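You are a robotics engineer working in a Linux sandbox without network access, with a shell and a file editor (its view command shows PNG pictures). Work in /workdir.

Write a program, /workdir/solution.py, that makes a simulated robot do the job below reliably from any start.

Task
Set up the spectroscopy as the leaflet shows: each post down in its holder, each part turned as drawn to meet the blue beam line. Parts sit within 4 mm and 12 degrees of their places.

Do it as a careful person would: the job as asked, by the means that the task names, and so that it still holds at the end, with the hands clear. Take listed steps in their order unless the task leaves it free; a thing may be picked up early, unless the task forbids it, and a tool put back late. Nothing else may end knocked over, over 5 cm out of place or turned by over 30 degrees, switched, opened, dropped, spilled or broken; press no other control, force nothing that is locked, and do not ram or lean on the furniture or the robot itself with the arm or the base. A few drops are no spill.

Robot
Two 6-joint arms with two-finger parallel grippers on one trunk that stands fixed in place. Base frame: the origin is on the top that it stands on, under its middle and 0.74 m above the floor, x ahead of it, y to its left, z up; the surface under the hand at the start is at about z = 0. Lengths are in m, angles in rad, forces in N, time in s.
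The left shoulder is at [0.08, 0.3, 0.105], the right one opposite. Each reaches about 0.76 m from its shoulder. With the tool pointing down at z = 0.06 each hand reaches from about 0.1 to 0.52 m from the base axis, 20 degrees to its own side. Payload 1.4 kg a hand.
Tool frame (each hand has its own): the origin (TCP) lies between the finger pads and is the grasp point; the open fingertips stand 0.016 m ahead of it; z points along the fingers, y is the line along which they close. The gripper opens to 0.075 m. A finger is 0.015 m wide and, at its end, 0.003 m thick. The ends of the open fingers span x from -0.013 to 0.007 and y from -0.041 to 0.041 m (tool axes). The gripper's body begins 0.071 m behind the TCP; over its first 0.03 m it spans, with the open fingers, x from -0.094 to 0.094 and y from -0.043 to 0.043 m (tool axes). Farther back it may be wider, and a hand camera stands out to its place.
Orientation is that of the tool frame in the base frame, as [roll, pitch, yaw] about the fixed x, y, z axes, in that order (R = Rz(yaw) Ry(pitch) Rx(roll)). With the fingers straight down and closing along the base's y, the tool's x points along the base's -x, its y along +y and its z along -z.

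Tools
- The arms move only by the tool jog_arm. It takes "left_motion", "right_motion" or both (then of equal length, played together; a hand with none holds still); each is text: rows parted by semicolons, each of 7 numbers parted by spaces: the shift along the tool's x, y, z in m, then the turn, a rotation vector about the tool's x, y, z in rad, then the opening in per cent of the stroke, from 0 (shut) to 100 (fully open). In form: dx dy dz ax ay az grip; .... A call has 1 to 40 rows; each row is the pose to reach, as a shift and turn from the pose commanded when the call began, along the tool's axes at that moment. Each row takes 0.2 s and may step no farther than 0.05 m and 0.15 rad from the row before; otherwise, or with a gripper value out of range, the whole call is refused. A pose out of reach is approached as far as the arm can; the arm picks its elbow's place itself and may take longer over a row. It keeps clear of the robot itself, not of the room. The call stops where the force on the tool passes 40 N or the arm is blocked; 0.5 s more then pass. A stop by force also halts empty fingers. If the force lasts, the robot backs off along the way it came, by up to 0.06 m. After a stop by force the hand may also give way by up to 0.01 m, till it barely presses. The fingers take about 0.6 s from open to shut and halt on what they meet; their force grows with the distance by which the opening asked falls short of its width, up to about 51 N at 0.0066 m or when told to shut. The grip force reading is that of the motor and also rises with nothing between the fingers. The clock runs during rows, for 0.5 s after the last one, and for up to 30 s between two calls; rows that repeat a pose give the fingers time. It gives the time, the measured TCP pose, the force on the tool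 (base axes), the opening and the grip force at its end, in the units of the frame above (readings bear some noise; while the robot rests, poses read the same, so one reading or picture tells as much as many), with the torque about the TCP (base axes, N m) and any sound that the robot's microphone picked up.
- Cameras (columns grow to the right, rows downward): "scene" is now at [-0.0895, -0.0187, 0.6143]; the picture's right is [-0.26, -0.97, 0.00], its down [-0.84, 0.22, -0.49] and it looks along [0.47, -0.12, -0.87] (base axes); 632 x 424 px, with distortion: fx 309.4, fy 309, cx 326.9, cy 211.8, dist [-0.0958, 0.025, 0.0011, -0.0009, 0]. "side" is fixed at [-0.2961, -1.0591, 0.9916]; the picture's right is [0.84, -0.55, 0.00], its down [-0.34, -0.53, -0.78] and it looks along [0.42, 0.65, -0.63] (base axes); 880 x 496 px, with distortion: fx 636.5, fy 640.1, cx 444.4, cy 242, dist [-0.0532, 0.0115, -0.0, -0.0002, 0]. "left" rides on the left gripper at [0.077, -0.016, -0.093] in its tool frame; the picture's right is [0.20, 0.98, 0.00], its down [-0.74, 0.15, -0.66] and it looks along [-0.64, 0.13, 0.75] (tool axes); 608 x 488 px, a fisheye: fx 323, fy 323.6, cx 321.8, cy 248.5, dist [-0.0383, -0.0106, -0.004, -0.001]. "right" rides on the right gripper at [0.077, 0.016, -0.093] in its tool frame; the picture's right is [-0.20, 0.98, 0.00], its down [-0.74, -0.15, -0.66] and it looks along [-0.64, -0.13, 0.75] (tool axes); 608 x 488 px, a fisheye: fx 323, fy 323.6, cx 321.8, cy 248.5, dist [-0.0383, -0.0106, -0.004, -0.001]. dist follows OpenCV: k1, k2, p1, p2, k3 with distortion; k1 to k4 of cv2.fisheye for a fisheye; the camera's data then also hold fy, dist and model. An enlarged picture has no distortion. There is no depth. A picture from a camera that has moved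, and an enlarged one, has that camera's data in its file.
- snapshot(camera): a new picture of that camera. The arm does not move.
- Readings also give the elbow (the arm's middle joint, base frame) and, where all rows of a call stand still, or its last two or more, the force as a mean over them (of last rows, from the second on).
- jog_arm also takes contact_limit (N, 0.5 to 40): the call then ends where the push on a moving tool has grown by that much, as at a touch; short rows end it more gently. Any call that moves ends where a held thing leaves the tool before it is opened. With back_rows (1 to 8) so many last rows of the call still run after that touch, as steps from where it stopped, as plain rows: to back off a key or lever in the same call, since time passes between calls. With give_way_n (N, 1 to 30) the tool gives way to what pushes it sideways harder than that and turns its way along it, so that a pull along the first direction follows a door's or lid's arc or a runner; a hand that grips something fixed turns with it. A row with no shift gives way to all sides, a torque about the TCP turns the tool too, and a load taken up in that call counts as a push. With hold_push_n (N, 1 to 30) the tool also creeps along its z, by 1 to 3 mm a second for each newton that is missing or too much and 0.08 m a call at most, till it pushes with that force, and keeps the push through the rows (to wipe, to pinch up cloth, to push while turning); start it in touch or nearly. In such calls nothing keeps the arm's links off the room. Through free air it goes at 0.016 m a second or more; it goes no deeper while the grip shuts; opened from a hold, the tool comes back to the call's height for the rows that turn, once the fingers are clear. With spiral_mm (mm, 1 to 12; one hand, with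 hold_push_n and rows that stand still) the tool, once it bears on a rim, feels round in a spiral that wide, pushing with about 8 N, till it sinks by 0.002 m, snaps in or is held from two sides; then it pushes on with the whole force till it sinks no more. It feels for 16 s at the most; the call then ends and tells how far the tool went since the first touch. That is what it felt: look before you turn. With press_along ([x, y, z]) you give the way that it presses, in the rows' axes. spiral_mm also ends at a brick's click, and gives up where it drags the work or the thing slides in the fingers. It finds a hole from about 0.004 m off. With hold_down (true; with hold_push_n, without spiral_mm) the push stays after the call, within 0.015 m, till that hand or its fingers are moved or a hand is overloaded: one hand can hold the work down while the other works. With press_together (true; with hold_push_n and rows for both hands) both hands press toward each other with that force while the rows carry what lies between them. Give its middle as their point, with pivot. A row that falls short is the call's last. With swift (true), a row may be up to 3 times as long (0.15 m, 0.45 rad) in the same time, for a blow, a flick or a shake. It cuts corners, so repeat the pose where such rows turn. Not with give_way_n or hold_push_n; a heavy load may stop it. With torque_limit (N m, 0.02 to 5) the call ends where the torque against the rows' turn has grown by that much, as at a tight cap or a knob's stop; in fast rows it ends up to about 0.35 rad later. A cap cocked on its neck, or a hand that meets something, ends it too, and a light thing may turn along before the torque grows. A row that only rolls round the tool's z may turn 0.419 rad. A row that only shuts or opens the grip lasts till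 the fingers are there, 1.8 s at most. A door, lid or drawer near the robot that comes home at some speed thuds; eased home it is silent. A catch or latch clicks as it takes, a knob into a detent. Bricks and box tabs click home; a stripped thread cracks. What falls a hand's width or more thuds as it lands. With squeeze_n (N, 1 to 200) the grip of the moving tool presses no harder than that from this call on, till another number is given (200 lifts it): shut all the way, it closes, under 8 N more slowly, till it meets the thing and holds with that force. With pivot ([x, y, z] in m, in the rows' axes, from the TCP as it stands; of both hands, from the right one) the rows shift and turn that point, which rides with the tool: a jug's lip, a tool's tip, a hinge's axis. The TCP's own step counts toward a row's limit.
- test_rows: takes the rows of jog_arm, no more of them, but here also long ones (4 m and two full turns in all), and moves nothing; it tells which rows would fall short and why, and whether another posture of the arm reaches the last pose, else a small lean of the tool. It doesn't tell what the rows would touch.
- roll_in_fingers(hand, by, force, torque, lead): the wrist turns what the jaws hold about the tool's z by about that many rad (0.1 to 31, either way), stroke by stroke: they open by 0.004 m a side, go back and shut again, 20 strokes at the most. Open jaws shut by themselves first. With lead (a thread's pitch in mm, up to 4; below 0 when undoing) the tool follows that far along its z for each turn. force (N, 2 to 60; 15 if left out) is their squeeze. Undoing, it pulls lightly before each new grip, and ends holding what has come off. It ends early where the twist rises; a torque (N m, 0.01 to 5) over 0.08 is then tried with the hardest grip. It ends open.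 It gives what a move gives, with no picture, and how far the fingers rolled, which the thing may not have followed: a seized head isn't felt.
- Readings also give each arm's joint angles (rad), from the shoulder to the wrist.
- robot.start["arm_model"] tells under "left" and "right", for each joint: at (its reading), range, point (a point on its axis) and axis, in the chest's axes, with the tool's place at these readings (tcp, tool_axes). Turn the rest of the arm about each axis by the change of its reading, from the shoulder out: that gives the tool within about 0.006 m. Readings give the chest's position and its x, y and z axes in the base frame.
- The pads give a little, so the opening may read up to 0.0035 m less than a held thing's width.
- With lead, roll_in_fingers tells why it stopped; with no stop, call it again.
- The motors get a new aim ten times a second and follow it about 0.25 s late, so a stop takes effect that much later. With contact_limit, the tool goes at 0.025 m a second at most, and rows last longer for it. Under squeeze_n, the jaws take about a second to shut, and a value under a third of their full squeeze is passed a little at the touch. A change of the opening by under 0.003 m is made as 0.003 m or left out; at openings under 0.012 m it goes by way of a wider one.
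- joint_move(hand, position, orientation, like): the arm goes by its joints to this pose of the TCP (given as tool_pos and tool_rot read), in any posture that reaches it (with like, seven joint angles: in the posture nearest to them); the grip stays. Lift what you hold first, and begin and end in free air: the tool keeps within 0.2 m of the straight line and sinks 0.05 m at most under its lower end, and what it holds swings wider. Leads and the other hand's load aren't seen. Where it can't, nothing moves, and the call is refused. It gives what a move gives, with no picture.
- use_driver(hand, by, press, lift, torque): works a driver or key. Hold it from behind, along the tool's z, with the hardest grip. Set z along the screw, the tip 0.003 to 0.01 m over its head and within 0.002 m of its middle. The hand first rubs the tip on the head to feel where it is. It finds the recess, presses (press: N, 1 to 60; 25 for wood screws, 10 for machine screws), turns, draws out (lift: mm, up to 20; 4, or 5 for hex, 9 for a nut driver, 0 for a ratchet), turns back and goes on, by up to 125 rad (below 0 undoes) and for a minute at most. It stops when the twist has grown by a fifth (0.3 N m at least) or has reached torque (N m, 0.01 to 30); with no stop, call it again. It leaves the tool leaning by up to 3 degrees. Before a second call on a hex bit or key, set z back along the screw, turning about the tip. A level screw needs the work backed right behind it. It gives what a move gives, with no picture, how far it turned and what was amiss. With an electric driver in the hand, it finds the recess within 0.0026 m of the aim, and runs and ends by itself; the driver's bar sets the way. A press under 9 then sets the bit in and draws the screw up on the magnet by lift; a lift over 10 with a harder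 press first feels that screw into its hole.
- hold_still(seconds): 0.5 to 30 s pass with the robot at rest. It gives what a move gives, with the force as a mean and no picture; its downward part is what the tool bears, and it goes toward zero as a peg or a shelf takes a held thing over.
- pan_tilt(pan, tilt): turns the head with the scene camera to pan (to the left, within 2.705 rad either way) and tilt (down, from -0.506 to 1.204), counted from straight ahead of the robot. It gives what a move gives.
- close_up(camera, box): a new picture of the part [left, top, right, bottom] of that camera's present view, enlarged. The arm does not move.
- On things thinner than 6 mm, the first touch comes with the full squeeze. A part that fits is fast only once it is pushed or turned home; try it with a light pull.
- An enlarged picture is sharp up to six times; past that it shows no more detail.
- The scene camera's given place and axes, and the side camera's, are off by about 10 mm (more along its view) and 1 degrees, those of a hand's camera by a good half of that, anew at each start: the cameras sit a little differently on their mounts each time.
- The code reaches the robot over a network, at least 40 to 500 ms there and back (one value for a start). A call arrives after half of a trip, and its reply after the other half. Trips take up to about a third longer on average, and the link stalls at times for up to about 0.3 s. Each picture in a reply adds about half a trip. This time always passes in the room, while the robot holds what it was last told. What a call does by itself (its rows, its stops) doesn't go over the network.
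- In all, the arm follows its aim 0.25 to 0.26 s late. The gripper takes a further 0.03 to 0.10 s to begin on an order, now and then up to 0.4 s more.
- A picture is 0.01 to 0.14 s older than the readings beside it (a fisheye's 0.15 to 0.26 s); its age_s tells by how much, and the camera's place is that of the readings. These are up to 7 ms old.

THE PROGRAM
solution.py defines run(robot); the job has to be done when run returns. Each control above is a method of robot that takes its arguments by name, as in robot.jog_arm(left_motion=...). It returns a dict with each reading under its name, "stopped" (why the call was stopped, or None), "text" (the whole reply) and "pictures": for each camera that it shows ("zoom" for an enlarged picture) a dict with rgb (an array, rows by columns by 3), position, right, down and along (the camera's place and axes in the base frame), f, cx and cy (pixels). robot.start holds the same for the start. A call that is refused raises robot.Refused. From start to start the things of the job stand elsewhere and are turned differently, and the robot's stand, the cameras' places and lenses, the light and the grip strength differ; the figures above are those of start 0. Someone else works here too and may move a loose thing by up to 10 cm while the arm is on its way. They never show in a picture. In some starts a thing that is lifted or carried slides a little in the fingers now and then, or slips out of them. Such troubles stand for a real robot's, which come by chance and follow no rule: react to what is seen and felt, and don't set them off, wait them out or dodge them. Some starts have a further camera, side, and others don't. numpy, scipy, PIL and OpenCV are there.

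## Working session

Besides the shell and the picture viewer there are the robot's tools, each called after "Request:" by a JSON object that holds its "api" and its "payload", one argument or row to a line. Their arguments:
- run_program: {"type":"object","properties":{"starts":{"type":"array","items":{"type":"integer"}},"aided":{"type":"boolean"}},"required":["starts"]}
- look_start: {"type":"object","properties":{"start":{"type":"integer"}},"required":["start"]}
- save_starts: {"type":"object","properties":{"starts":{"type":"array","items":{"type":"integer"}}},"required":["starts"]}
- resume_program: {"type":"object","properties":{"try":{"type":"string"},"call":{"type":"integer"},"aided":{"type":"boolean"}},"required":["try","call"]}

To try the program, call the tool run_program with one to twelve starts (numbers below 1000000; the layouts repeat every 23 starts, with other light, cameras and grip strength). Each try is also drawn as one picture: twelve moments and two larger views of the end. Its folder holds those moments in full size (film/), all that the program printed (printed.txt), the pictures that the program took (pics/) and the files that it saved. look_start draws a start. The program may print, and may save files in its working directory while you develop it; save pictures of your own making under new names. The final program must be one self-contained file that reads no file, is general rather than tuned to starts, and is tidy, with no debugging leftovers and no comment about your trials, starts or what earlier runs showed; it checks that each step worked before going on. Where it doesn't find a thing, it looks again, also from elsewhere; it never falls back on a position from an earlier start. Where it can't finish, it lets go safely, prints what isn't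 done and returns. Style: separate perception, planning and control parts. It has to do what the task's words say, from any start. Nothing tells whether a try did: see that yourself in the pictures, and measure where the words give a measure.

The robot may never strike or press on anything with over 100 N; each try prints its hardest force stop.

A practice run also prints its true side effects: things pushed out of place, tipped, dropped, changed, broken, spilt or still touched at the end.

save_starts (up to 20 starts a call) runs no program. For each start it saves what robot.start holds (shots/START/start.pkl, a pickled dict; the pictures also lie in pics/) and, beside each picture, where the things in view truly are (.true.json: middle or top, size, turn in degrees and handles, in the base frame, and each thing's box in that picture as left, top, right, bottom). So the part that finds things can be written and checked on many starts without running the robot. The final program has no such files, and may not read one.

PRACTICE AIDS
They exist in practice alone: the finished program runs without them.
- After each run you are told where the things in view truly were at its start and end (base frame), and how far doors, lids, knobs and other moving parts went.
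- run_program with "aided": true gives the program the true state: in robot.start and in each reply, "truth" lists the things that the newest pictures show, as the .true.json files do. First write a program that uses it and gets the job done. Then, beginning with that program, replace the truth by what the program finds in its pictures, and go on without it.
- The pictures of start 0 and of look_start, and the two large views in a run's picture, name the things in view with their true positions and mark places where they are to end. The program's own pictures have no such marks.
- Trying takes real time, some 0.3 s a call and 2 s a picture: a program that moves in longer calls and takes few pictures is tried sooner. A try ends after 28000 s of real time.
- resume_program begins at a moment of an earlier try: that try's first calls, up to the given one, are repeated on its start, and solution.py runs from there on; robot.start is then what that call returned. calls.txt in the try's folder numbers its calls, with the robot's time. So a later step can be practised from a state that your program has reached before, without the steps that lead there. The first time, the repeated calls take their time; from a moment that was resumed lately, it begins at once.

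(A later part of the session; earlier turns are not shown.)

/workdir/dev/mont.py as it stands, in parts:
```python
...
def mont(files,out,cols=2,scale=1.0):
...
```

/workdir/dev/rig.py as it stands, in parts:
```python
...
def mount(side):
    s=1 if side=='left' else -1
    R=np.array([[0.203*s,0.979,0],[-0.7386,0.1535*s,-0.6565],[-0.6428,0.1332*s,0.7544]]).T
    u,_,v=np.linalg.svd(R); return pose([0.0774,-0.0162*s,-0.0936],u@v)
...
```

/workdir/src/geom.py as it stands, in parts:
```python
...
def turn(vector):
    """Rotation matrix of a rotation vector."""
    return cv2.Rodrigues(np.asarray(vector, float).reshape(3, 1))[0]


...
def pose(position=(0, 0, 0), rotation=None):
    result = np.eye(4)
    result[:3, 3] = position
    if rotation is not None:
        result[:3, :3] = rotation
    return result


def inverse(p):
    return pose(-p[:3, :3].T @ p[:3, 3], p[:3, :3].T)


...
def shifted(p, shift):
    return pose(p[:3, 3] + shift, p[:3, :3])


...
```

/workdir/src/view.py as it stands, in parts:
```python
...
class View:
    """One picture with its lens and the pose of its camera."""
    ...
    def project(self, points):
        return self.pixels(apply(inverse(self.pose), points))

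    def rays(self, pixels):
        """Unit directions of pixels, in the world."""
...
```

```bash
cd /workdir; cat dev/pm.py dev/rig.py dev/board0.py dev/truth.py dev/mont.py
```

```text
"""parametric part models for dimension fitting"""
from fit import *
def post(L,p): return rod(2,(0,0),(0,L),p.get('pr',6),'steel',(p.get('pb',1.0),0))
def sq(h,z): return [(-h,-h,z),(h,-h,z),(h,h,z),(-h,h,z)]
def mirror(p):
    s=p['s']; z0,z1=p['z0'],97; zc=(z0+z1)/2; k=p['k']; b=p['b']
    P=[post(z0,p),block((-22,22),(-p['t'],p['t']),(z0,z0+p['arm']),'red',b),block(sorted((s*22,s*(22-p['arm']))),(-p['t'],p['t']),(z0,z1),'red',b),
       block((-p['fw'],p['fw']),(p['f0'],p['f1']),(zc-p['fw'],zc+p['fw']),'red',p['fb']),rod(1,(0,zc),(p['f1'],p['r1']),p['rr'],'black')]
    for a in (1,-1):
        P+=[rod(1,(a*s*k,zc+a*k),(-p['k0'],p['f0']),p['sr'],'steel',sides=16),rod(1,(a*s*k,zc+a*k),(-p['k1'],-p['k0']),p['kr'],'steel',sides=16)]
    return P,[outline(circle(1,(0,zc),p['r1'],p['ri']),Y)]
def table(p):
    h,c=p['h'],p['c']; o=[(a*h,b*(h-c)) for a in(-1,1) for b in(-1,1)]; o+=[(y,x) for x,y in o]; w=p['w']; zf=p['zf']
    P=[post(p['z0'],p),solid([(x,y,z) for x,y in o for z in(p['z0'],zf)],'purple')]
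    for R in (np.eye(2),-np.eye(2),np.array([[0,1],[-1,0]]),np.array([[0,-1],[1,0]])):
        pts=[(h,s*(h-c),z) for s in(-1,1) for z in(zf,70)]+[(h-c/2,s*(h-c/2),z) for s in(-1,1) for z in(zf,70)]+[(w,s*w,z) for s in(-1,1) for z in(zf,70-p['cd'])]+[(p['w2'],s*p['w2'],70) for s in(-1,1)]
        P.append(solid([(*(R@[x,y]),z) for x,y,z in pts],'purple'))
    return P,[]
def detector(p):
    return [post(p['z0'],p),block((-p['w'],p['w']),(-p['t'],p['t']),(p['z0'],p['z1']),'green',p['b']),rod(2,(0,0),(p['z1'],105),p['cr'],'steel',sides=16),rod(1,(0,p['zc']),(p['t'],p['y1']),p['r'],'steel')],[outline(circle(1,(0,p['zc']),p['y1'],p['ri']),Y)]
def collimator(p):
    zc=(p['z0']+92)/2
    return [post(p['z0'],p),block((-p['w'],p['w']),(-p['t'],p['t']),(p['z0'],92),'blue',p['b']),rod(1,(0,zc),(p['t'],p['y1']),p['r1'],'steel',sides=16),rod(1,(0,zc),(-p['y2'],-p['t']),p['r2'],'steel',sides=16),rod(1,(0,zc),(-p['y3'],-p['y2']),p['r3'],'green',sides=16)],[]
def waveplate(p):
    zc=96-p['r']
    return [post(p['z0'],p),block((-p['bw'],p['bw']),(-p['bt'],p['bt']),(p['z0'],p['z1']),'black'),rod(1,(0,zc),(-p['t'],p['t']),p['r'],'gold',sides=32),rod(1,(0,zc),(-p['t2'],p['t2']),p['r2'],'gold')],[outline(circle(1,(0,zc),s*p['t2'],p['ri']),s*Y) for s in(-1,1)]
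def iris(p):
    zc=p['zc']
    return [post(p['z0'],p),block((-p['bw'],p['bw']),(-p['bt'],p['bt']),(p['z0'],p['z1']),'black'),rod(1,(0,zc),(-p['t'],p['t']),p['r'],'black',sides=32),rod(2,(0,0),(zc+p['r']-1,101),p['lr'],'steel',sides=16)],[outline(circle(1,(0,zc),s*p['t'],p['ri']),s*Y) for s in(-1,1)]
def cradle(p):
    z0,z1=p['z0'],p['z1']; w=p['w']
    P=[post(z0,p),block((-43,43),(-w,w),(z0,z1),'steel')]
    for s in(-1,1):
        P.append(block(sorted((s*p['xi'],s*43)),(-w,w),(z1,p['ze']),'steel'))
        for t in(-1,1): P.append(solid([(s*x,t*y,z) for x in(p['v0'],p['v1']) for y,z in((p['y0'],z1),(p['y0'],z1+p['lip']),(p['y1'],p['zv']),(w,p['zv']),(w,z1))],'steel'))
    return P,[]
def jacket(p):
    L,w,t=p['L'],p['w'],p['t']
    return [block((-L,L),(-w,w),(p['h']-p['tt'],p['h']),'orange')]+[block((-L,L),sorted((s*w,s*(w-t))),(0,p['h']),'orange') for s in(-1,1)],[outline([(a*p['px'],b*p['py'],p['h']) for a,b in((-1,-1),(1,-1),(1,1),(-1,1))],Z)]
def cell(p):
    return [rod(0,(0,12.5),(-p['L'],p['L']),p['r'],'glass')]+[rod(0,(0,12.5),sorted((s*p['b0'],s*p['b1'])),p['r']+0.2,'gold') for s in(-1,1)],[]
def cube(p):
    h=p['h']; d=p['d']; e=p['e']
    return [block((-h,h),(-h,h),(0,2*h),'glass'),solid([(s*e+t*d,-s*e+t*d,z) for s in(-1,1) for t in(-1,1) for z in(2*h-.1,2*h+.2)],'black')],[]
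G={'mirror':(mirror,dict(s=1,z0=53,arm=16,t=7,b=2,fw=20.4,f0=11.5,f1=20.5,fb=2,r1=24.5,rr=14.5,ri=11,k=14.4,k0=20.5,k1=30.7,sr=2.4,kr=6.9,pr=6.35,pb=1.2)),
'table':(table,dict(h=16,c=2,z0=52,zf=65,w=10.5,w2=12,cd=1.5,pr=6.35,pb=1.2)),
'detector':(detector,dict(z0=55,z1=95,w=18,t=11,b=1,cr=4.8,zc=75,y1=16,r=11,ri=5,pr=6.35,pb=1.2)),
'collimator':(collimator,dict(z0=58,w=17,t=5,b=1,y1=16,r1=5.5,y2=13,r2=5.5,y3=24,r3=4,pr=6.35,pb=1.2)),
'waveplate':(waveplate,dict(z0=52,z1=56,bw=7,bt=6,t=6,r=21,t2=7.5,r2=18,ri=8,pr=6.35,pb=1.2)),
'iris':(iris,dict(z0=56,z1=60,bw=6,bt=5,t=5,r=17,zc=75,lr=2,ri=11,pr=6.35,pb=1.2)),
'cradle':(cradle,dict(z0=55,z1=60,w=18,xi=39,ze=71,v0=26,v1=38,y0=3,lip=0.3,y1=14,zv=70,pr=6.35,pb=1.2)),
'jacket':(jacket,dict(L=26.5,w=17.5,t=4,tt=4,h=31,px=22,py=13)),
'cell':(cell,dict(L=37.5,r=12.5,b0=18,b1=24)),
'cube':(cube,dict(h=10,d=0.6,e=9))}
"""dev helper for data collection"""
from kin import *
from view import *
def mount(side):
    s=1 if side=='left' else -1
    R=np.array([[0.203*s,0.979,0],[-0.7386,0.1535*s,-0.6565],[-0.6428,0.1332*s,0.7544]]).T
    u,_,v=np.linalg.svd(R); return pose([0.0774,-0.0162*s,-0.0936],u@v)
HAND=np.array([[x,y,z] for x in(-0.013,0.007) for y in(-.041,.041) for z in (0.016,)]+[[x,y,-0.071] for x in(-.094,.0,.11) for y in(-.05,.05)]+[[-.044,0,-.17],[-.044,0,-.26]])
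class Rig:
    def __init__(s,robot,side):
        s.robot=robot; s.side=side; s.chain=Chain(robot.start['arm_model'][side],np.array(robot.start['chest position'])); s.take(robot.start); s.cmd=s.read.copy(); s.grip=100; s.mount=mount(side)
    def take(s,r):
        s.r=r; s.read=pose(r[s.side+'_tool_pos'],Rotation.from_euler('xyz',r[s.side+'_tool_rot']).as_matrix()); s.q=np.array(r[s.side+'_joint angles'])[s.chain.used]; s.width=r[s.side+'_width']; return r
    def jump(s,T):
        s.take(s.robot.joint_move(hand=s.side,position=list(T[:3,3]),orientation=list(Rotation.from_matrix(T[:3,:3]).as_euler('xyz')))); s.cmd=T.copy()
    def rows(s,Ts,**k):
        for i in range(0,len(Ts),40):
            I=inverse(s.cmd); txt=';'.join(' '.join('%.5f'%v for v in np.r_[(I@T)[:3,3],turn_vector(I@T),s.grip]) for T in Ts[i:i+40])
            r=s.take(s.robot.jog_arm(**{s.side+'_motion':txt},**k)); s.cmd=Ts[i:i+40][-1].copy()
            if r['stopped'] or 'out of reach' in r['text']: print('!!',r['stopped'],[l for l in r['text'].split('\n') if 'reach' in l])
        return r
    def line(s,T,step=0.04,hold=0,**k):
        d,a=gap(s.cmd,T); n=int(max(d/step,a/0.13))+1
        return s.rows([blend(s.cmd,T,(i+1)/n) for i in range(n)]+[T]*hold,**k)
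    def qpath(s,q):
        q0=s.chain.solve(s.cmd)[0]
        for n in range(1,200):
            Ts=[s.chain.forward(q0+(q-q0)*i/n) for i in range(n+1)]
            if all(gap(a,b)[0]<0.048 and gap(a,b)[1]<0.145 for a,b in zip(Ts,Ts[1:])): return Ts[1:]
    def goq(s,q,hold=1):
        P=s.qpath(q); return s.rows(P+[P[-1]]*hold)
    def safe(s,T,zmin=0.135):
        P=apply(T,HAND); return P[:,2].min()>zmin and P[:,0].max()<0.57
    def look(s,target,rng,dist=(0.15,0.3),off=0.3,zmin=0.135,want=None):
        for _ in range(200):
            n=400; d=unit(rng.normal(size=(n,3))+[0,0,1.0]); d=d[d[:,2]>0.3]
            if want is not None: d=unit(want+0.25*d)
            for e in d:
                R=turn(rng.normal(size=3)*off*.6)@turn_between(Z,-e)@turn(Z*rng.uniform(-np.pi,np.pi))
                T=pose(target+e*rng.uniform(*dist),R)@inverse(s.mount)
                if not s.safe(T,zmin): continue
                q,m=s.chain.solve(T)
                if m>0.08 and abs(q[4]-1.57)<0.9 and q[1:4].sum()>2.0 and all(s.safe(t,min(zmin,apply(s.cmd,HAND)[:,2].min()-0.002)) for t in s.qpath(q)): return q
from rig import *
from scipy.optimize import least_squares
from scipy.spatial import cKDTree
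TOP=0.019
DOTS=np.array([[x,y,TOP/MM] for x in np.arange(-137.5,140,25) for y in np.arange(-100,101,25)])*MM
HOLD=np.array([(-128,72),(-42,72),(42,72),(121,88),(42,0),(121,-88),(38,-72),(-38,-72),(-115,-72)])*MM
def find_dots(v,B):
    s=1.5; gx,gy=np.meshgrid(np.arange(-210*s,210*s)/s,np.arange(-170*s,170*s)/s)
    px=v.project(apply(B,np.stack([gx*MM,gy*MM,gx*0+TOP],-1)))
    g=np.log(v.rgb.astype(np.float32).mean(2)+8); im=sample(g,px)
    close=cv2.morphologyEx(cv2.GaussianBlur(im,(0,0),1),cv2.MORPH_CLOSE,cv2.getStructuringElement(cv2.MORPH_ELLIPSE,(17,17)))
    d=close-im; m=((d>0.22)&v.inside(px)).astype(np.uint8)
    n,lab,st,c=cv2.connectedComponentsWithStats(m); out=[]
    for i in range(1,n):
        x,y,w,h,a=st[i]
        if 25<a<130 and max(w,h)<16 and a>0.6*w*h and max(w,h)<1.6*min(w,h):
            sl=(slice(max(y-1,0),y+h+1),slice(max(x-1,0),x+w+1)); W=np.clip(1-np.exp(-d[sl]),0,None); W=np.clip(W-0.3*W.max(),0,None)
            out.append((px[sl]*W[...,None]).sum((0,1))/W.sum())
    return np.array(out)
def fit_board(v,B,wide=True):
    D=find_dots(v,B); tree=cKDTree(D); C=inverse(v.pose)@B
    g=cv2.GaussianBlur(v.rgb.astype(np.float32).mean(2),(0,0),1.5)
    HP=np.array([[x,y,z] for x,y in HOLD for z in (0.025,0.04,0.054)])
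    def refine(C):
        for tol in (9,6,4,2.5,1.5):
            P=apply(C,DOTS); u=v.pixels(P); d,i=tree.query(u); k=d<np.maximum(tol*MM*v.focal[0]/np.linalg.norm(P,axis=1),0.8)
            if k.sum()<8: return C,0,9
            f=lambda x:(v.pixels(apply(C@pose(x[:3],turn(x[3:])),DOTS[k]))-D[i[k]]).ravel()
            r=least_squares(f,np.zeros(6),loss='soft_l1',f_scale=0.5,x_scale=[.1,.1,.1,1,1,1],max_nfev=10); C=C@pose(r.x[:3],turn(r.x[3:]))
        return C,k.sum(),np.sqrt(np.mean(r.fun**2))
    if wide:
        a=np.radians(np.arange(-8,8.1,1.0)); W=np.stack(np.meshgrid(a,a,a[::2]),-1).reshape(-1,3); R=Rotation.from_rotvec(W).as_matrix()
        P=apply(C,DOTS); u=v.pixels(np.einsum('kij,nj->kni',R,P)); d=tree.query(u,distance_upper_bound=50)[0]
        sc=np.exp(-(d*np.linalg.norm(P,axis=1)/v.focal[0]/0.005)**2).sum(1)
        C=pose((0,0,0),R[sc.argmax()])@C
    C,n,rms=refine(C); best=None
    for dx in (-1,0,1):
        for dy in (-1,0,1):
            C2=C@pose([dx*.025,dy*.025,0]); u=v.pixels(apply(C2,DOTS)); n2=(tree.query(u)[0]<1.5).sum(); uh=v.pixels(apply(C2,HP))
            sc=n2+1.0*((sample(g,uh)<70)&v.inside(uh)).sum()
            if best is None or sc>best[0]: best=(sc,C2)
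    return refine(best[1])
import json,glob
def truth(s):
    out=[]
    for c in ['scene','side','left','right']:
        try: t=json.load(open(f'/workdir/shots/{s}/pics/000_{c}.true.json'))['things']
        except: continue
        for o in t:
            if not any(o['name']==p['name'] and o['centre']==p['centre'] for p in out): out.append(o)
    return out
import cv2, sys, numpy as np
def mont(files,out,cols=2,scale=1.0):
    ims=[cv2.imread(f) if isinstance(f,str) else f for f in files]
    ims=[cv2.resize(i,None,fx=scale,fy=scale,interpolation=cv2.INTER_CUBIC if scale>1 else cv2.INTER_AREA) for i in ims]
    h=max(i.shape[0] for i in ims); w=max(i.shape[1] for i in ims)
    rows=(len(ims)+cols-1)//cols
    M=np.zeros((rows*h,cols*w,3),np.uint8)
    for k,i in enumerate(ims):
        M[(k//cols)*h:(k//cols)*h+i.shape[0],(k%cols)*w:(k%cols)*w+i.shape[1]]=i
    cv2.imwrite(out,M)
if __name__=='__main__':
    mont(sys.argv[4:],sys.argv[1],int(sys.argv[2]),float(sys.argv[3]))
```

View /workdir/start0/pics/000_scene.png

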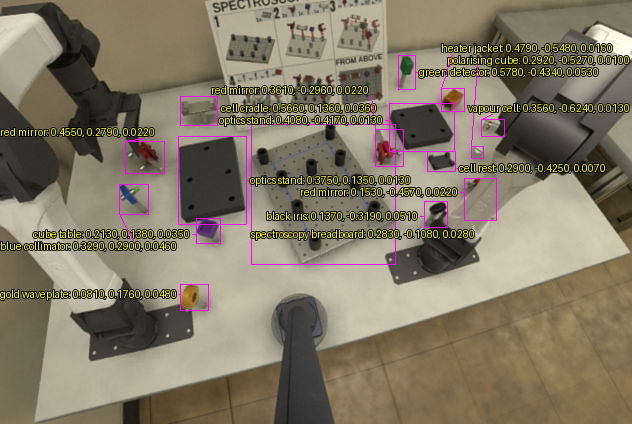

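View /workdir/start0/pics/000_side.png

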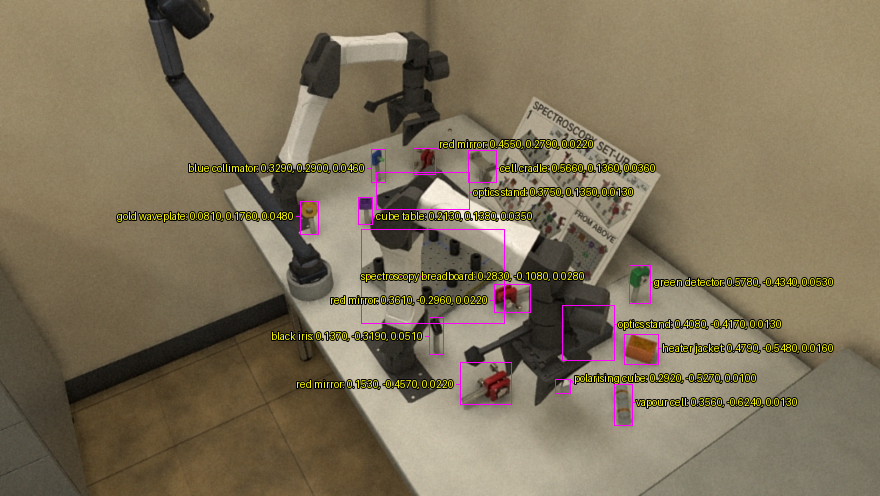

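```bash
cd /workdir; ls pics runs runs/*; cat solution.py; cat dev/cal1.py dev/cal0.py dev/cal2.py; python -c "
import json
print(json.dumps(json.load(open('shots/0/pics/000_scene.true.json')))[:5000])"
```

```text
pics:

runs:
003_start2
004_start2
005_start2
006_start11
006_start22
007_start22
008_start11

runs/003_start2:
board.png
calls.txt
film
film.png
leaf.png
leaf00.png
leaf01.png
leaf02.png
leaf10.png
leaf11.png
leaf12.png
pics
printed.txt
solution.py

runs/004_start2:
pics

runs/005_start2:
calls.txt
film
film.png
pics
printed.txt
solution.py

runs/006_start11:
calls.txt
film
film.png
pics
printed.txt
solution.py
z.pkl

runs/006_start22:
calls.txt
film
film.png
pics
printed.txt
solution.py
z.pkl

runs/007_start22:
cal.pkl
calls.txt
film
film.png
pics
printed.txt
solution.py
z.pkl

runs/008_start11:
cal.pkl
calls.txt
film
film.png
pics
printed.txt
solution.py
z.pkl
import sys; sys.path[:0]=['/workdir/dev','/workdir/src']
from rig import *
import pickle
def zoom(robot,h,v,P,pad=25):
    u=v.project(P); lo=u.min(0)-pad; hi=u.max(0)+pad; c=(lo+hi)/2; w=max(hi[0]-lo[0],(hi[1]-lo[1])*1.25)/2
    box=[int(max(0,c[0]-w)),int(max(0,c[1]-w*.8)),int(min(607,c[0]+w)),int(min(487,c[1]+w*.8))]
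    return robot.close_up(camera=h,box=box)['pictures']['zoom']
def run(robot):
    rng=np.random.default_rng(1); out=[]
    A={h:Rig(robot,h) for h in('left','right')}
    T0=robot.start['truth']; b=[o for o in T0 if 'board' in o['name']][0]
    park={}
    for h,a in A.items():
        a.jump(a.chain.forward(np.array([a.q[0],0.1,1.3,1.3,1.57,0]))); park[h]=np.array([-1.4,-0.3,1.6,1.4,1.57,0]); a.goq(park[h])
    robot.pan_tilt(pan=0,tilt=1.05)
    p=robot.snapshot(camera='scene')['pictures']['scene']; out.append(('scene',p,None))
    for h,a in A.items():
        def go(q):
            a.goq(q,hold=2)
            if gap(a.read,a.cmd)[0]>0.015 or 'out of reach' in a.r['text']: a.cmd=a.read.copy()
        def info(**k): return dict(q=a.q,read=a.read,cmd=a.cmd,width=a.width,**k)
        for k in range(10):
            q=a.look(np.array(b['centre'])+rng.uniform(-.08,.08,3)*[1,1,0],rng,dist=(0.17,0.33),off=0.45)
            go(q); p=robot.snapshot(camera=h)['pictures'][h]; out.append((h,p,info()))
        for o in T0:
            if any(w in o['name'] for w in('board','stand','rest','leaf')) or (o['centre'][1]>0)!=(h=='left'): continue
            c=np.array(o['centre'])
            for k in range(5):
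                az=k*2*np.pi/5+rng.uniform(-.3,.3); want=unit([np.cos(az),np.sin(az),0.9])
                q=None
                for w in (want,None):
                    if q is None: q=a.look(c,rng,dist=(0.14,0.24),off=0.25,zmin=0.125,want=w)
                if q is None: continue
                go(q); p=robot.snapshot(camera=h)['pictures'][h]; r=np.linalg.norm(o['size'])/2*0.8
                out.append(('part',zoom(robot,h,View(p),c+r*np.r_[np.eye(3),-np.eye(3)]),info(o=o,hand=h,full=p)))
        go(np.array([a.q[0],0.0,1.2,1.3,1.57,0]))
        go(np.array([-1.0,0.0,1.7,1.45,1.57,0]))
        for g in (100,70,40,15,0,100):
            a.grip=g; a.rows([a.cmd]*5); p=robot.snapshot(camera=h)['pictures'][h]
            out.append(('finger',robot.close_up(camera=h,box=[130,110,530,430])['pictures']['zoom'],info(hand=h,full=p)))
        go(park[h])
    pickle.dump((out,T0,robot.start['arm_model']),open('z.pkl','wb'))
import sys,pickle; sys.path[:0]=['/workdir/dev','/workdir/src']
from board0 import *
np.set_printoptions(precision=2,suppress=True,linewidth=170)
res,model=pickle.load(open(sys.argv[1]+'/cal.pkl','rb'))
def torque(ch,q):
    T,P,A=ch.links(q); tau=np.zeros(6)
    ms=[(1,1.4,(P[1]+P[2])/2),(2,1.0,(P[2]+P[3])/2),(3,0.45,apply(T,[-.044,0,-.19])),(5,0.4,apply(T,[-.044,0,-.15])),(5,0.6,apply(T,[-.04,0,-.09]))]
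    for j in range(6):
        for k,m,c in ms:
            if k>=j: tau[j]+=np.dot(A[j],np.cross(c-P[j],[0,0,-9.81*m]))
    return tau
for h in ('left','right'):
    ch=Chain(model[h],np.array([0,0,0.1049])); D=[r for r in res if r[0]==h and r[2]>30]
    Q=np.array([ch.solve(r[4]['read'])[0] for r in D]); tau=np.array([torque(ch,q) for q in Q])
    prev=np.r_[Q[:1],Q[:-1]]; dirs=np.sign(Q-prev)
    def fit(feats,name,show=False):
        def f(x):
            M=mount(h)@pose(x[:3],turn(x[3:6])); W=pose(x[6:9],turn(x[9:12])); dq=sum(F*x[12+6*i:18+6*i] for i,F in enumerate(feats)); out=[]
            for r,q in zip(D,Q+dq):
                c=W@ch.forward(q)@M; out.append(np.r_[(r[1][:3,3]-c[:3,3])*1000,np.degrees(turn_vector(inverse(c)@r[1]))*3])
            return np.r_[np.ravel(out),x[:3]*150,x[3:6]*80,x[6:9]*500,x[9:12]*200,x[12:]*10]
        r=least_squares(f,np.zeros(12+6*len(feats))); e=r.fun[:6*len(D)].reshape(-1,6)
        print(h,name,'rms mm %.2f deg %.2f'%(np.sqrt((e[:,:3]**2).sum(1).mean()),np.sqrt((e[:,3:]**2).sum(1).mean())/3))
        if show:
            print(' mount',r.x[:3]*1000,np.degrees(r.x[3:6]),'world',r.x[6:9]*1000,np.degrees(r.x[9:12])); print(np.degrees(r.x[12:].reshape(-1,6)))
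        return r.x
    one=np.ones_like(Q)
    fit([one],'offset',1); fit([one,tau],'+tau',1); fit([one,dirs],'+dirs');fit([one,tau,dirs],'+tau+dirs',1); x=fit([one,tau,np.tanh(tau/0.05)],'+tau+sgn',1); fit([one,tau,np.tanh(tau/0.05),dirs],'+tau+sgn+dirs',1);  fit([one,tau,np.tanh(tau/0.05),np.sin(Q),np.cos(Q)],'+sin')
    M=mount(h)@pose(x[:3],turn(x[3:6])); W=pose(x[6:9],turn(x[9:12]))
    dq=np.degrees(np.array([ch.solve(inverse(W)@r[1]@inverse(M))[0] for r in D])-Q)
    if h=='left':
        for a,b,c in zip(dq,tau,dirs): print(a,b[1:],c.astype(int))
import sys,pickle; sys.path[:0]=['/workdir/dev','/workdir/src']
from board0 import *
np.set_printoptions(precision=3,suppress=True,linewidth=170)
out,T0,model=pickle.load(open(sys.argv[1]+'/z.pkl','rb'))
b=[o for o in T0 if 'board' in o['name']][0]; B=pose([*b['centre'][:2],0],turn(Z*np.radians(b['yaw'])))
res=[]
for n,p,o in out:
    if n not in('left','right','scene'): continue
    v=View(p)
    try: C,k,rms=fit_board(v,B)
    except Exception as e: print('fail',e); continue
    cam=B@inverse(C); E=inverse(v.pose)@cam
    print(n,k,'%.2f'%rms,(cam[:3,3]-v.pose[:3,3])*1000,np.degrees(turn_vector(E)))
    res.append((n,cam,k,rms,o))
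pickle.dump((res,model),open(sys.argv[1]+'/cal.pkl','wb'))
from board0 import *
def calibrate(res,model,h):
    ch=Chain(model[h],np.array([0,0,0.1049])); D=[r for r in res if r[0]==h and r[2]>30]
    Q=np.array([ch.solve(r[4]['read'])[0] for r in D])
    def cam(x,q): return pose(x[6:9],turn(x[9:12]))@ch.forward(q+x[12:])@mount(h)@pose(x[:3],turn(x[3:6]))
    def f(x):
        out=[np.r_[(r[1][:3,3]-cam(x,q)[:3,3])*1000,np.degrees(turn_vector(inverse(cam(x,q))@r[1]))*4] for r,q in zip(D,Q)]
        return np.r_[np.ravel(out),x[:3]*150,x[3:6]*80,x[6:9]*300,x[9:12]*150,x[12:]*30]
    r=least_squares(f,np.zeros(18),loss='soft_l1'); x=r.x
    print(h,len(D),'rms',np.sqrt(np.mean(r.fun[:6*len(D)]**2)).round(2),'mount',(x[:3]*1e3).round(1),np.degrees(x[3:6]).round(2),'world',(x[6:9]*1e3).round(1),np.degrees(x[9:12]).round(2),'q',np.degrees(x[12:]).round(2))
    return lambda read:cam(x,ch.solve(read)[0])
{"time_s": 0.0, "things": [{"name": "spectroscopy breadboard", "centre": [0.283, -0.108, 0.028], "size": [0.3, 0.225, 0.056], "yaw": 12.0, "tilt": 0, "foot_top_z": [0.0, 0.056], "box": [251, 124, 395, 264]}, {"name": "cell cradle", "centre": [0.566, 0.136, 0.036], "size": [0.086, 0.036, 0.071], "yaw": -91.0, "tilt": 0, "foot_top_z": [0.0, 0.071], "box": [180, 96, 217, 125]}, {"name": "red mirror", "centre": [0.455, 0.279, 0.022], "size": [0.044, 0.052, 0.097], "yaw": 169.0, "tilt": 90, "foot_top_z": [0.0, 0.044], "box": [125, 141, 164, 173]}, {"name": "cube table", "centre": [0.213, 0.138, 0.035], "size": [0.032, 0.032, 0.07], "yaw": 149.0, "tilt": 0, "foot_top_z": [0.0, 0.07], "box": [196, 218, 220, 243]}, {"name": "red mirror", "centre": [0.361, -0.296, 0.022], "size": [0.044, 0.052, 0.097], "yaw": -50.0, "tilt": 90, "foot_top_z": [0.0, 0.044], "box": [375, 129, 403, 166]},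 {"name": "green detector", "centre": [0.578, -0.434, 0.053], "size": [0.036, 0.027, 0.105], "yaw": -3.0, "tilt": 0, "foot_top_z": [0.0, 0.105], "box": [398, 55, 415, 89]}, {"name": "blue collimator", "centre": [0.329, 0.29, 0.046], "size": [0.034, 0.04, 0.092], "yaw": -154.0, "tilt": 0, "foot_top_z": [0.0, 0.092], "box": [119, 184, 148, 214]}, {"name": "gold waveplate", "centre": [0.081, 0.176, 0.048], "size": [0.042, 0.015, 0.096], "yaw": -23.0, "tilt": 0, "foot_top_z": [0.0, 0.096], "box": [180, 284, 208, 310]}, {"name": "black iris", "centre": [0.137, -0.319, 0.051], "size": [0.034, 0.013, 0.101], "yaw": -92.0, "tilt": 0, "foot_top_z": [0.0, 0.101], "box": [424, 201, 447, 227]}, {"name": "red mirror", "centre": [0.153, -0.457, 0.022], "size": [0.044, 0.052, 0.097], "yaw": 133.0, "tilt": 90, "foot_top_z": [0.0, 0.044], "box": [464, 178, 496, 220]}, {"name": "polarising cube", "centre": [0.292, -0.527, 0.01], "size": [0.02, 0.02, 0.02], "yaw": -100.0, "tilt": 0, "foot_top_z": [0.0, 0.02], "box": [471, 146, 483, 158]}, {"name": "vapour cell", "centre": [0.356, -0.624, 0.013], "size": [0.075, 0.025, 0.025], "yaw": -130.0, "tilt": 0, "foot_top_z": [0.0, 0.025], "box": [481, 119, 504, 136]}, {"name": "heater jacket", "centre": [0.479, -0.548, 0.016], "size": [0.053, 0.035, 0.031], "yaw": 121.0, "tilt": 0, "foot_top_z": [0.0, 0.031], "box": [441, 88, 464, 111]}, {"name": "optics stand", "centre": [0.375, 0.135, 0.013], "size": [0.136, 0.206, 0.026], "yaw": -90.0, "tilt": 0, "foot_top_z": [0.0, 0.026], "box": [178, 136, 246, 224]}, {"name": "cell rest", "centre": [0.29, -0.425, 0.007], "size": [0.056, 0.038, 0.014], "yaw": -90.0, "tilt": 0, "foot_top_z": [0.0, 0.014], "box": [427, 151, 455, 171]}, {"name": "optics stand", "centre": [0.408, -0.417, 0.013], "size": [0.132, 0.12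, 0.026], "yaw": -90.0, "tilt": 0, "foot_top_z": [0.0, 0.026], "box": [389, 103, 454, 151]}]}
```

View /workdir/runs/003_start2/leaf.png

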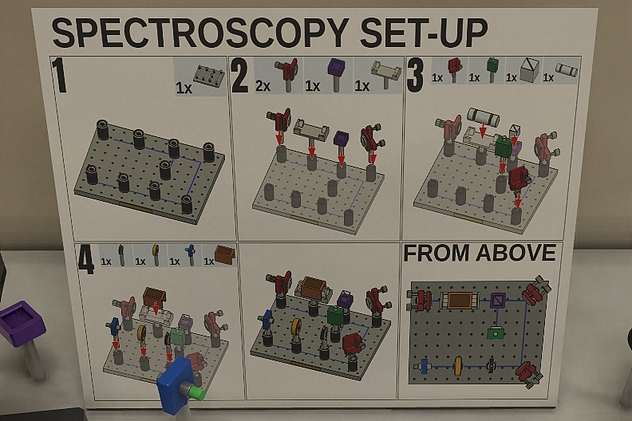

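```bash
cd /workdir; export OMP_NUM_THREADS=1; cat > /tmp/a.py <<'E'
import sys,pickle; sys.path[:0]=['/workdir/dev','/workdir/src']
from rig import *
from mont import mont
out,T0,model=pickle.load(open('runs/008_start11/z.pkl','rb'))
F=[(p,o) for n,p,o in out if n=='finger']
print([(o['hand'],o['width']) for p,o in F])
print({k:v for k,v in F[0][0].items() if k!='rgb'})
mont([F[i][1]['full']['rgb'][...,::-1] for i in (0,2,4,6)],'pics/f.png',2,1.0)
E
python /tmp/a.py
```

```text
[('left', 0.0749), ('left', 0.0528), ('left', 0.03), ('left', 0.011), ('left', 0.0), ('left', 0.0745), ('right', 0.0749), ('right', 0.0528), ('right', 0.03), ('right', 0.011), ('right', 0.0), ('right', 0.0749)]
{'position': array([0.1536, 0.4182, 0.25  ]), 'right': array([-0.9351,  0.3544, -0.0029]), 'down': array([0.2611, 0.6945, 0.6705]), 'along': array([ 0.2397,  0.6262, -0.7419]), 'f': 347.3, 'cx': 284.8, 'cy': 261.7, 'age_s': 0.201}
```

View /workdir/pics/f.png

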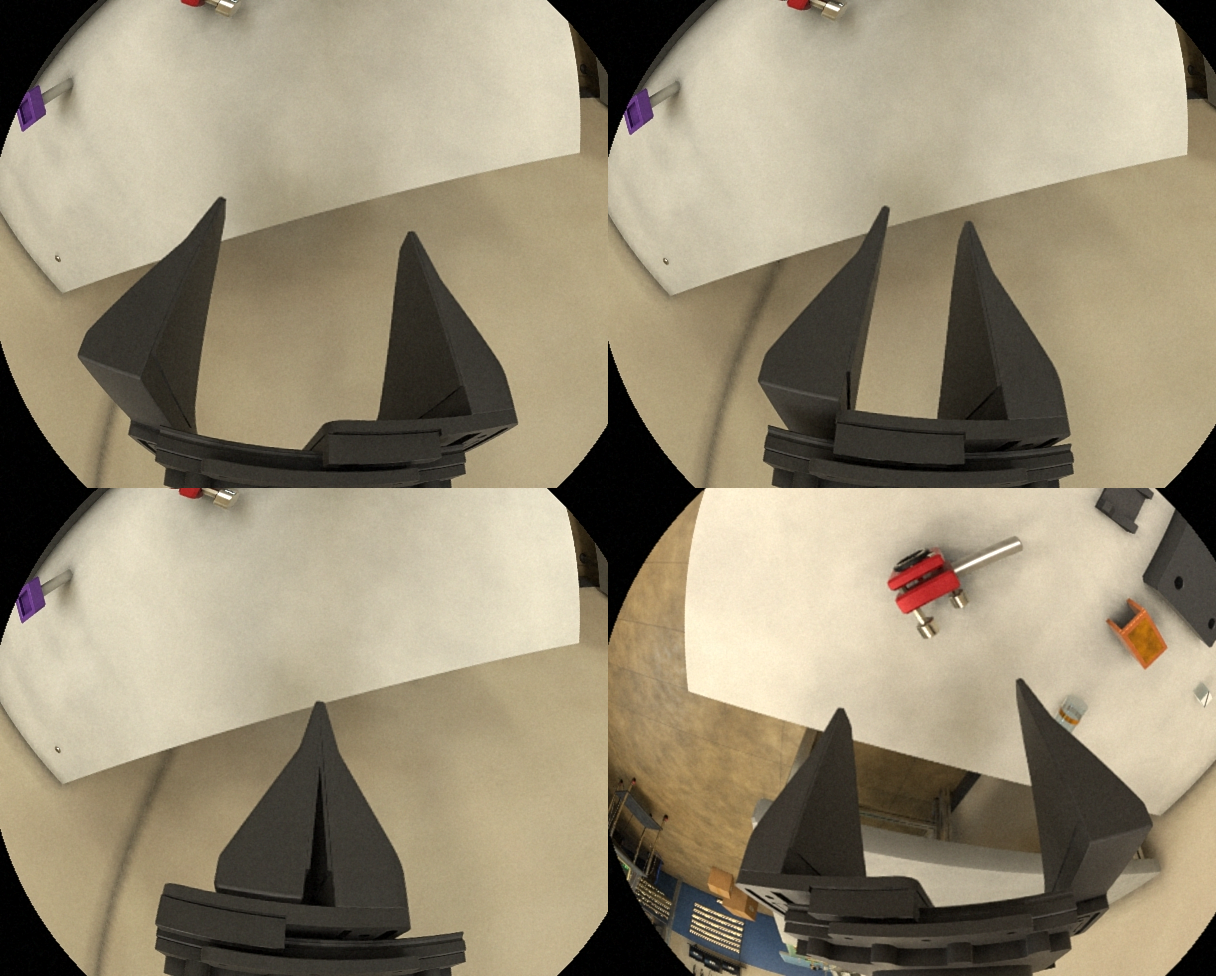

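```bash
cd /workdir; export OMP_NUM_THREADS=1; cat > /tmp/a.py <<'E'
import sys,pickle; sys.path[:0]=['/workdir/dev','/workdir/src']
from rig import *
from mont import mont
out,T0,model=pickle.load(open('runs/008_start11/z.pkl','rb'))
F=[(p,o) for n,p,o in out if n=='finger']
def g(im): return (255*np.clip(im/160.,0,1)**0.7).astype(np.uint8)[...,::-1]
mont([g(F[i][1]['full']['rgb'][170:488,60:540]) for i in (0,2,6,8)],'pics/f.png',2,2.0)
E
python /tmp/a.py
```

```text
(no output)
```

View /workdir/pics/f.png

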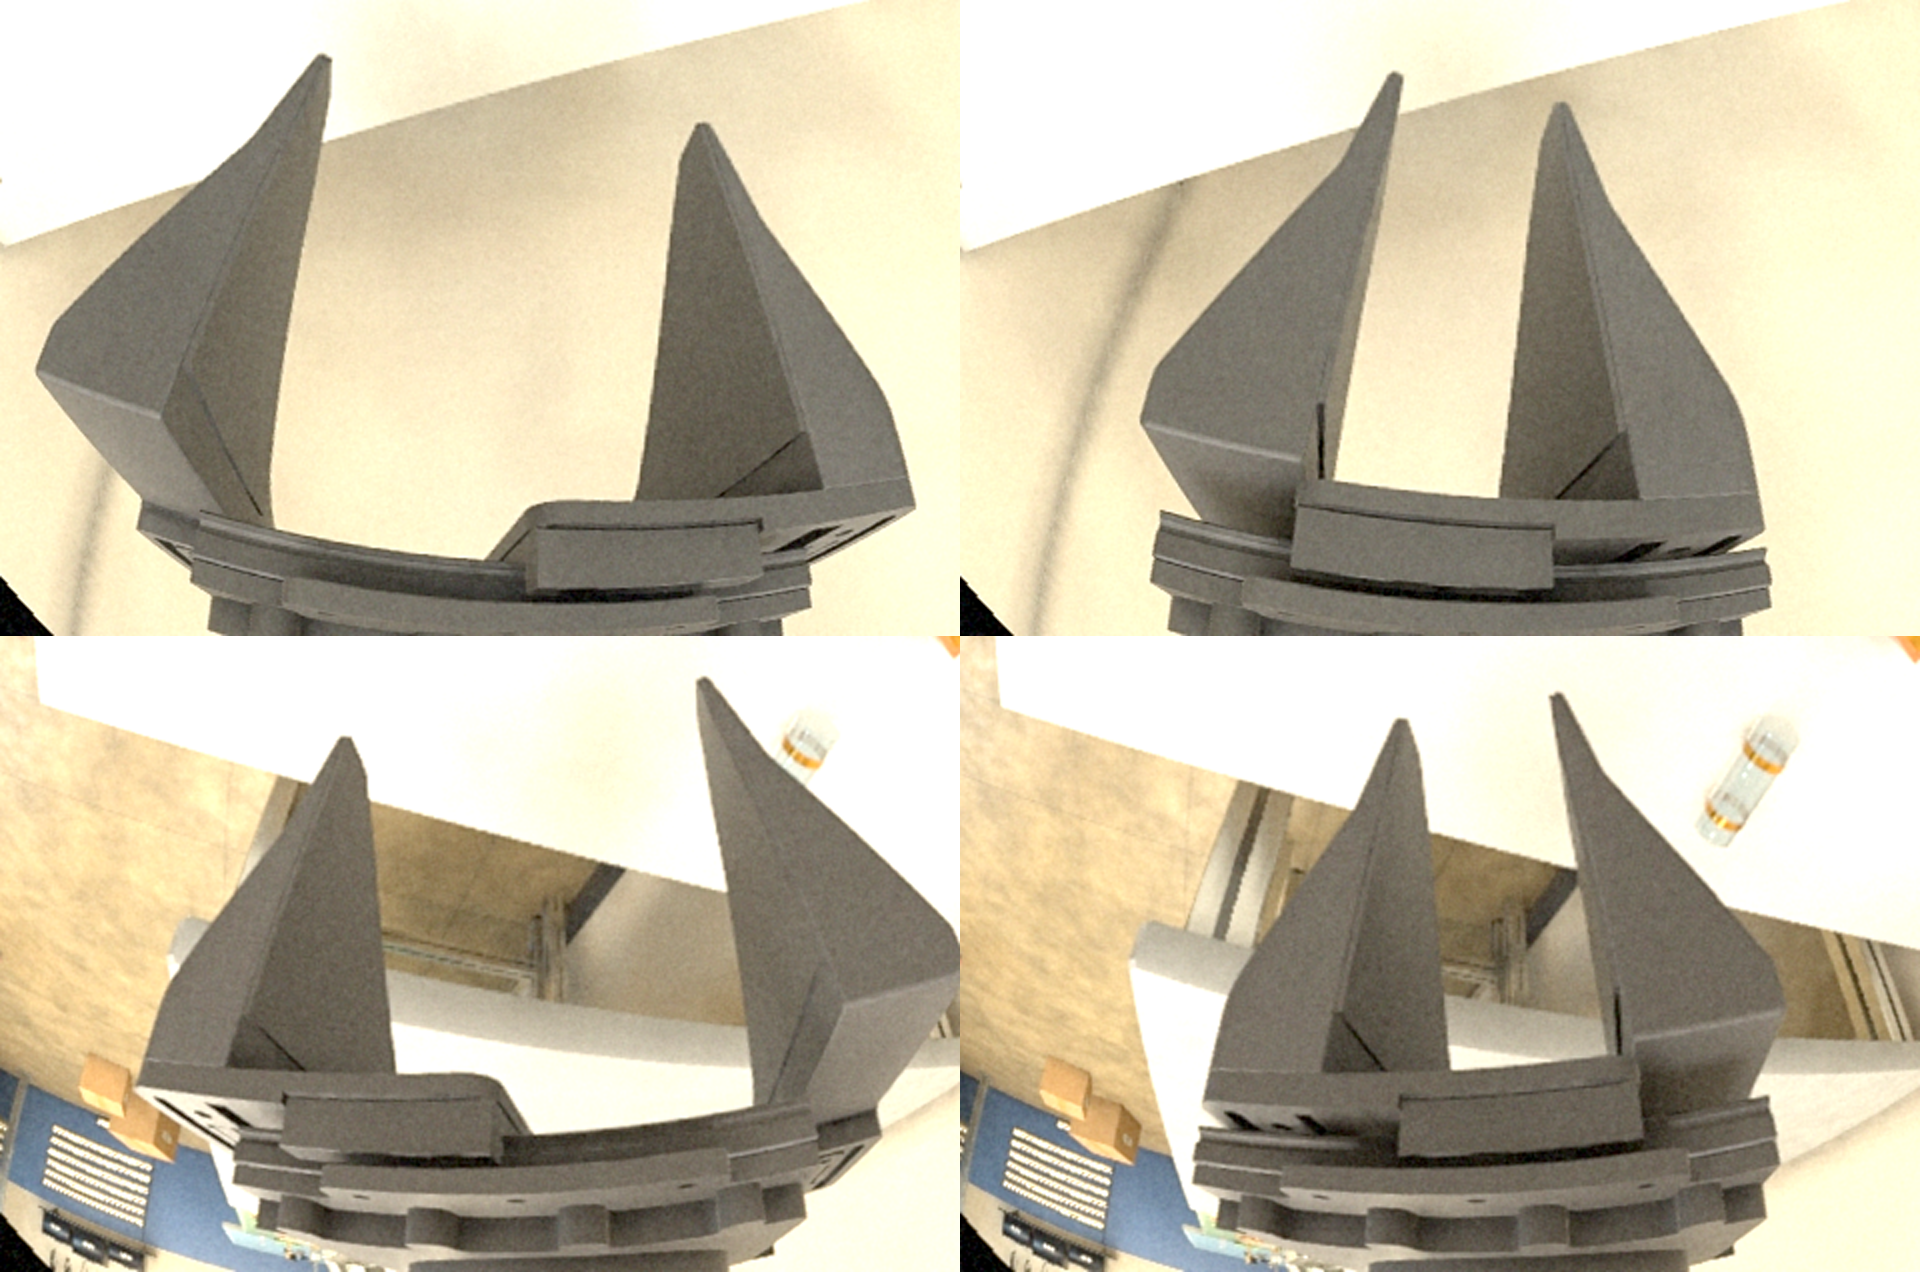

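```bash
cd /workdir; export OMP_NUM_THREADS=1; cat > /tmp/a.py <<'E'
import sys,pickle; sys.path[:0]=['/workdir/dev','/workdir/src']
from rig import *
from scipy.optimize import least_squares
np.set_printoptions(precision=1,suppress=True,linewidth=170)
out,T0,model=pickle.load(open('runs/008_start11/z.pkl','rb'))
F=[(p,o) for n,p,o in out if n=='finger']
obs={ # name: [(pic, side, u, v)]
'tip_out':[(0,-1,318,56),(0,1,708,124),(2,-1,433,73),(2,1,606,103)],
'tip_in':[(0,-1,329,57),(0,1,697,125),(2,-1,442,76),(2,1,596,103)],
'farcorner':[(0,-1,331,93),(0,1,682,158),(2,1,581,137)],
'kink':[(0,-1,250,145),(0,1,757,215),(2,-1,382,163),(2,1,647,198)],
'shoulder':[(0,-1,54,324),(0,1,889,400),(2,-1,195,372),(2,1,781,410)],
'baseout':[(0,-1,37,370),(0,1,908,478),(2,-1,181,420),(2,1,797,490)],
'basein':[(0,-1,160,417),(0,1,821,490),(2,-1,340,458),(2,1,679,499)],
'seam':[(0,-1,183,366),(0,1,803,432),(2,-1,361,403),(2,1,662,433)]}
V={i:View(F[i][1]['full']) for i in(0,2)}; W={i:F[i][1]['width'] for i in V}
print(inverse(F[0][1]['read'])@V[0].stated*1000, mount('left')*1000)
def f(x):
    M=shifted(mount('left'),[0,x[0]*MM,0])@pose((0,0,0),turn(x[1:4])); r=[]
    for k,(n,L) in enumerate(obs.items()):
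        P=x[4+3*k:7+3*k]*MM
        for i,s,u,v in L:
            V[i].pose=M; r+=list(V[i].project(np.array([P[0],s*(P[1]+W[i]/2),P[2]]))-np.array([(u+.5)/2-.5+60,(v+.5)/2-.5+170]))
    return np.r_[r,x[1:4]*100]
r=least_squares(f,np.r_[np.zeros(4),np.tile([-10,5,-20],len(obs))])
print(r.x[0],np.degrees(r.x[1:4]),np.sqrt(np.mean(r.fun**2)))
for k,n in enumerate(obs): print(n,r.x[4+3*k:7+3*k])
# far inner edge: intersect with the inner plane
M=V[0].pose
for i,s,pts in ((0,-1,[(331,93),(316,200),(295,320),(276,440),(270,480)]),(0,1,[(682,158),(672,260),(655,400),(640,490)])):
    for u,v in pts:
        d=V[i].rays(np.array([(u+.5)/2-.5+60,(v+.5)/2-.5+170])); o=M[:3,3]
        print(s,[(o+d*((s*(W[i]/2+e*MM)-o[1])/d[1]))[[0,2]]*1000 for e in(0,1,2,4)])
E
python /tmp/a.py
```

```text
[[ 203.5 -738.5 -642.8   77.8]
 [ 979.1  153.9  133.1  -15.3]
 [   0.7 -656.4  754.4  -93.5]
 [   0.     0.     0.  1000. ]] [[ 203.1 -738.6 -642.8   77.4]
 [ 979.2  153.3  133.2  -16.2]
 [   0.1 -656.5  754.4  -93.6]
 [   0.     0.     0.  1000. ]]
2.5764175314804407 [ 0.  -0.  -0.3] 2.22630094588399
tip_out [8.1 1.9 7.5]
tip_in [7.  0.1 8.6]
farcorner [-0.4 -0.9  6.6]
kink [  6.2   7.4 -16.7]
shoulder [  3.8  25.9 -56.7]
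baseout [  4.6  25.5 -67.2]
basein [  7.4   4.9 -68.5]
seam [  7.9   3.5 -60.4]
-1 [array([-3.5, 11.5]), array([-6.8, 15.9]), array([-10.2,  20.4]), array([-17. ,  29.2])]
-1 [array([-21.7,  -1.7]), array([-25.9,   2.2]), array([-30.,   6.]), array([-38.4,  13.7])]
-1 [array([-34.3, -24. ]), array([-39., -21.]), array([-43.6, -18.1]), array([-53. , -12.3])]
-1 [array([-43.1, -47.6]), array([-48.1, -45.7]), array([-53.2, -43.8]), array([-63.3, -39.9])]
-1 [array([-45. , -55.8]), array([-50.1, -54.3]), array([-55.3, -52.7]), array([-65.6, -49.5])]
1 [array([-2.4,  8.1]), array([-4. , 10.1]), array([-5.5, 12.1]), array([-8.6, 16. ])]
1 [array([-16. ,  -8.9]), array([-17.8,  -7.3]), array([-19.7,  -5.6]), array([-23.3,  -2.3])]
1 [array([-33.8, -32.7]), array([-36. , -31.5]), array([-38.1, -30.3]), array([-42.5, -27.9])]
1 [array([-46.4, -48.7]), array([-48.8, -47.8]), array([-51.2, -46.9]), array([-56.1, -45.2])]
```

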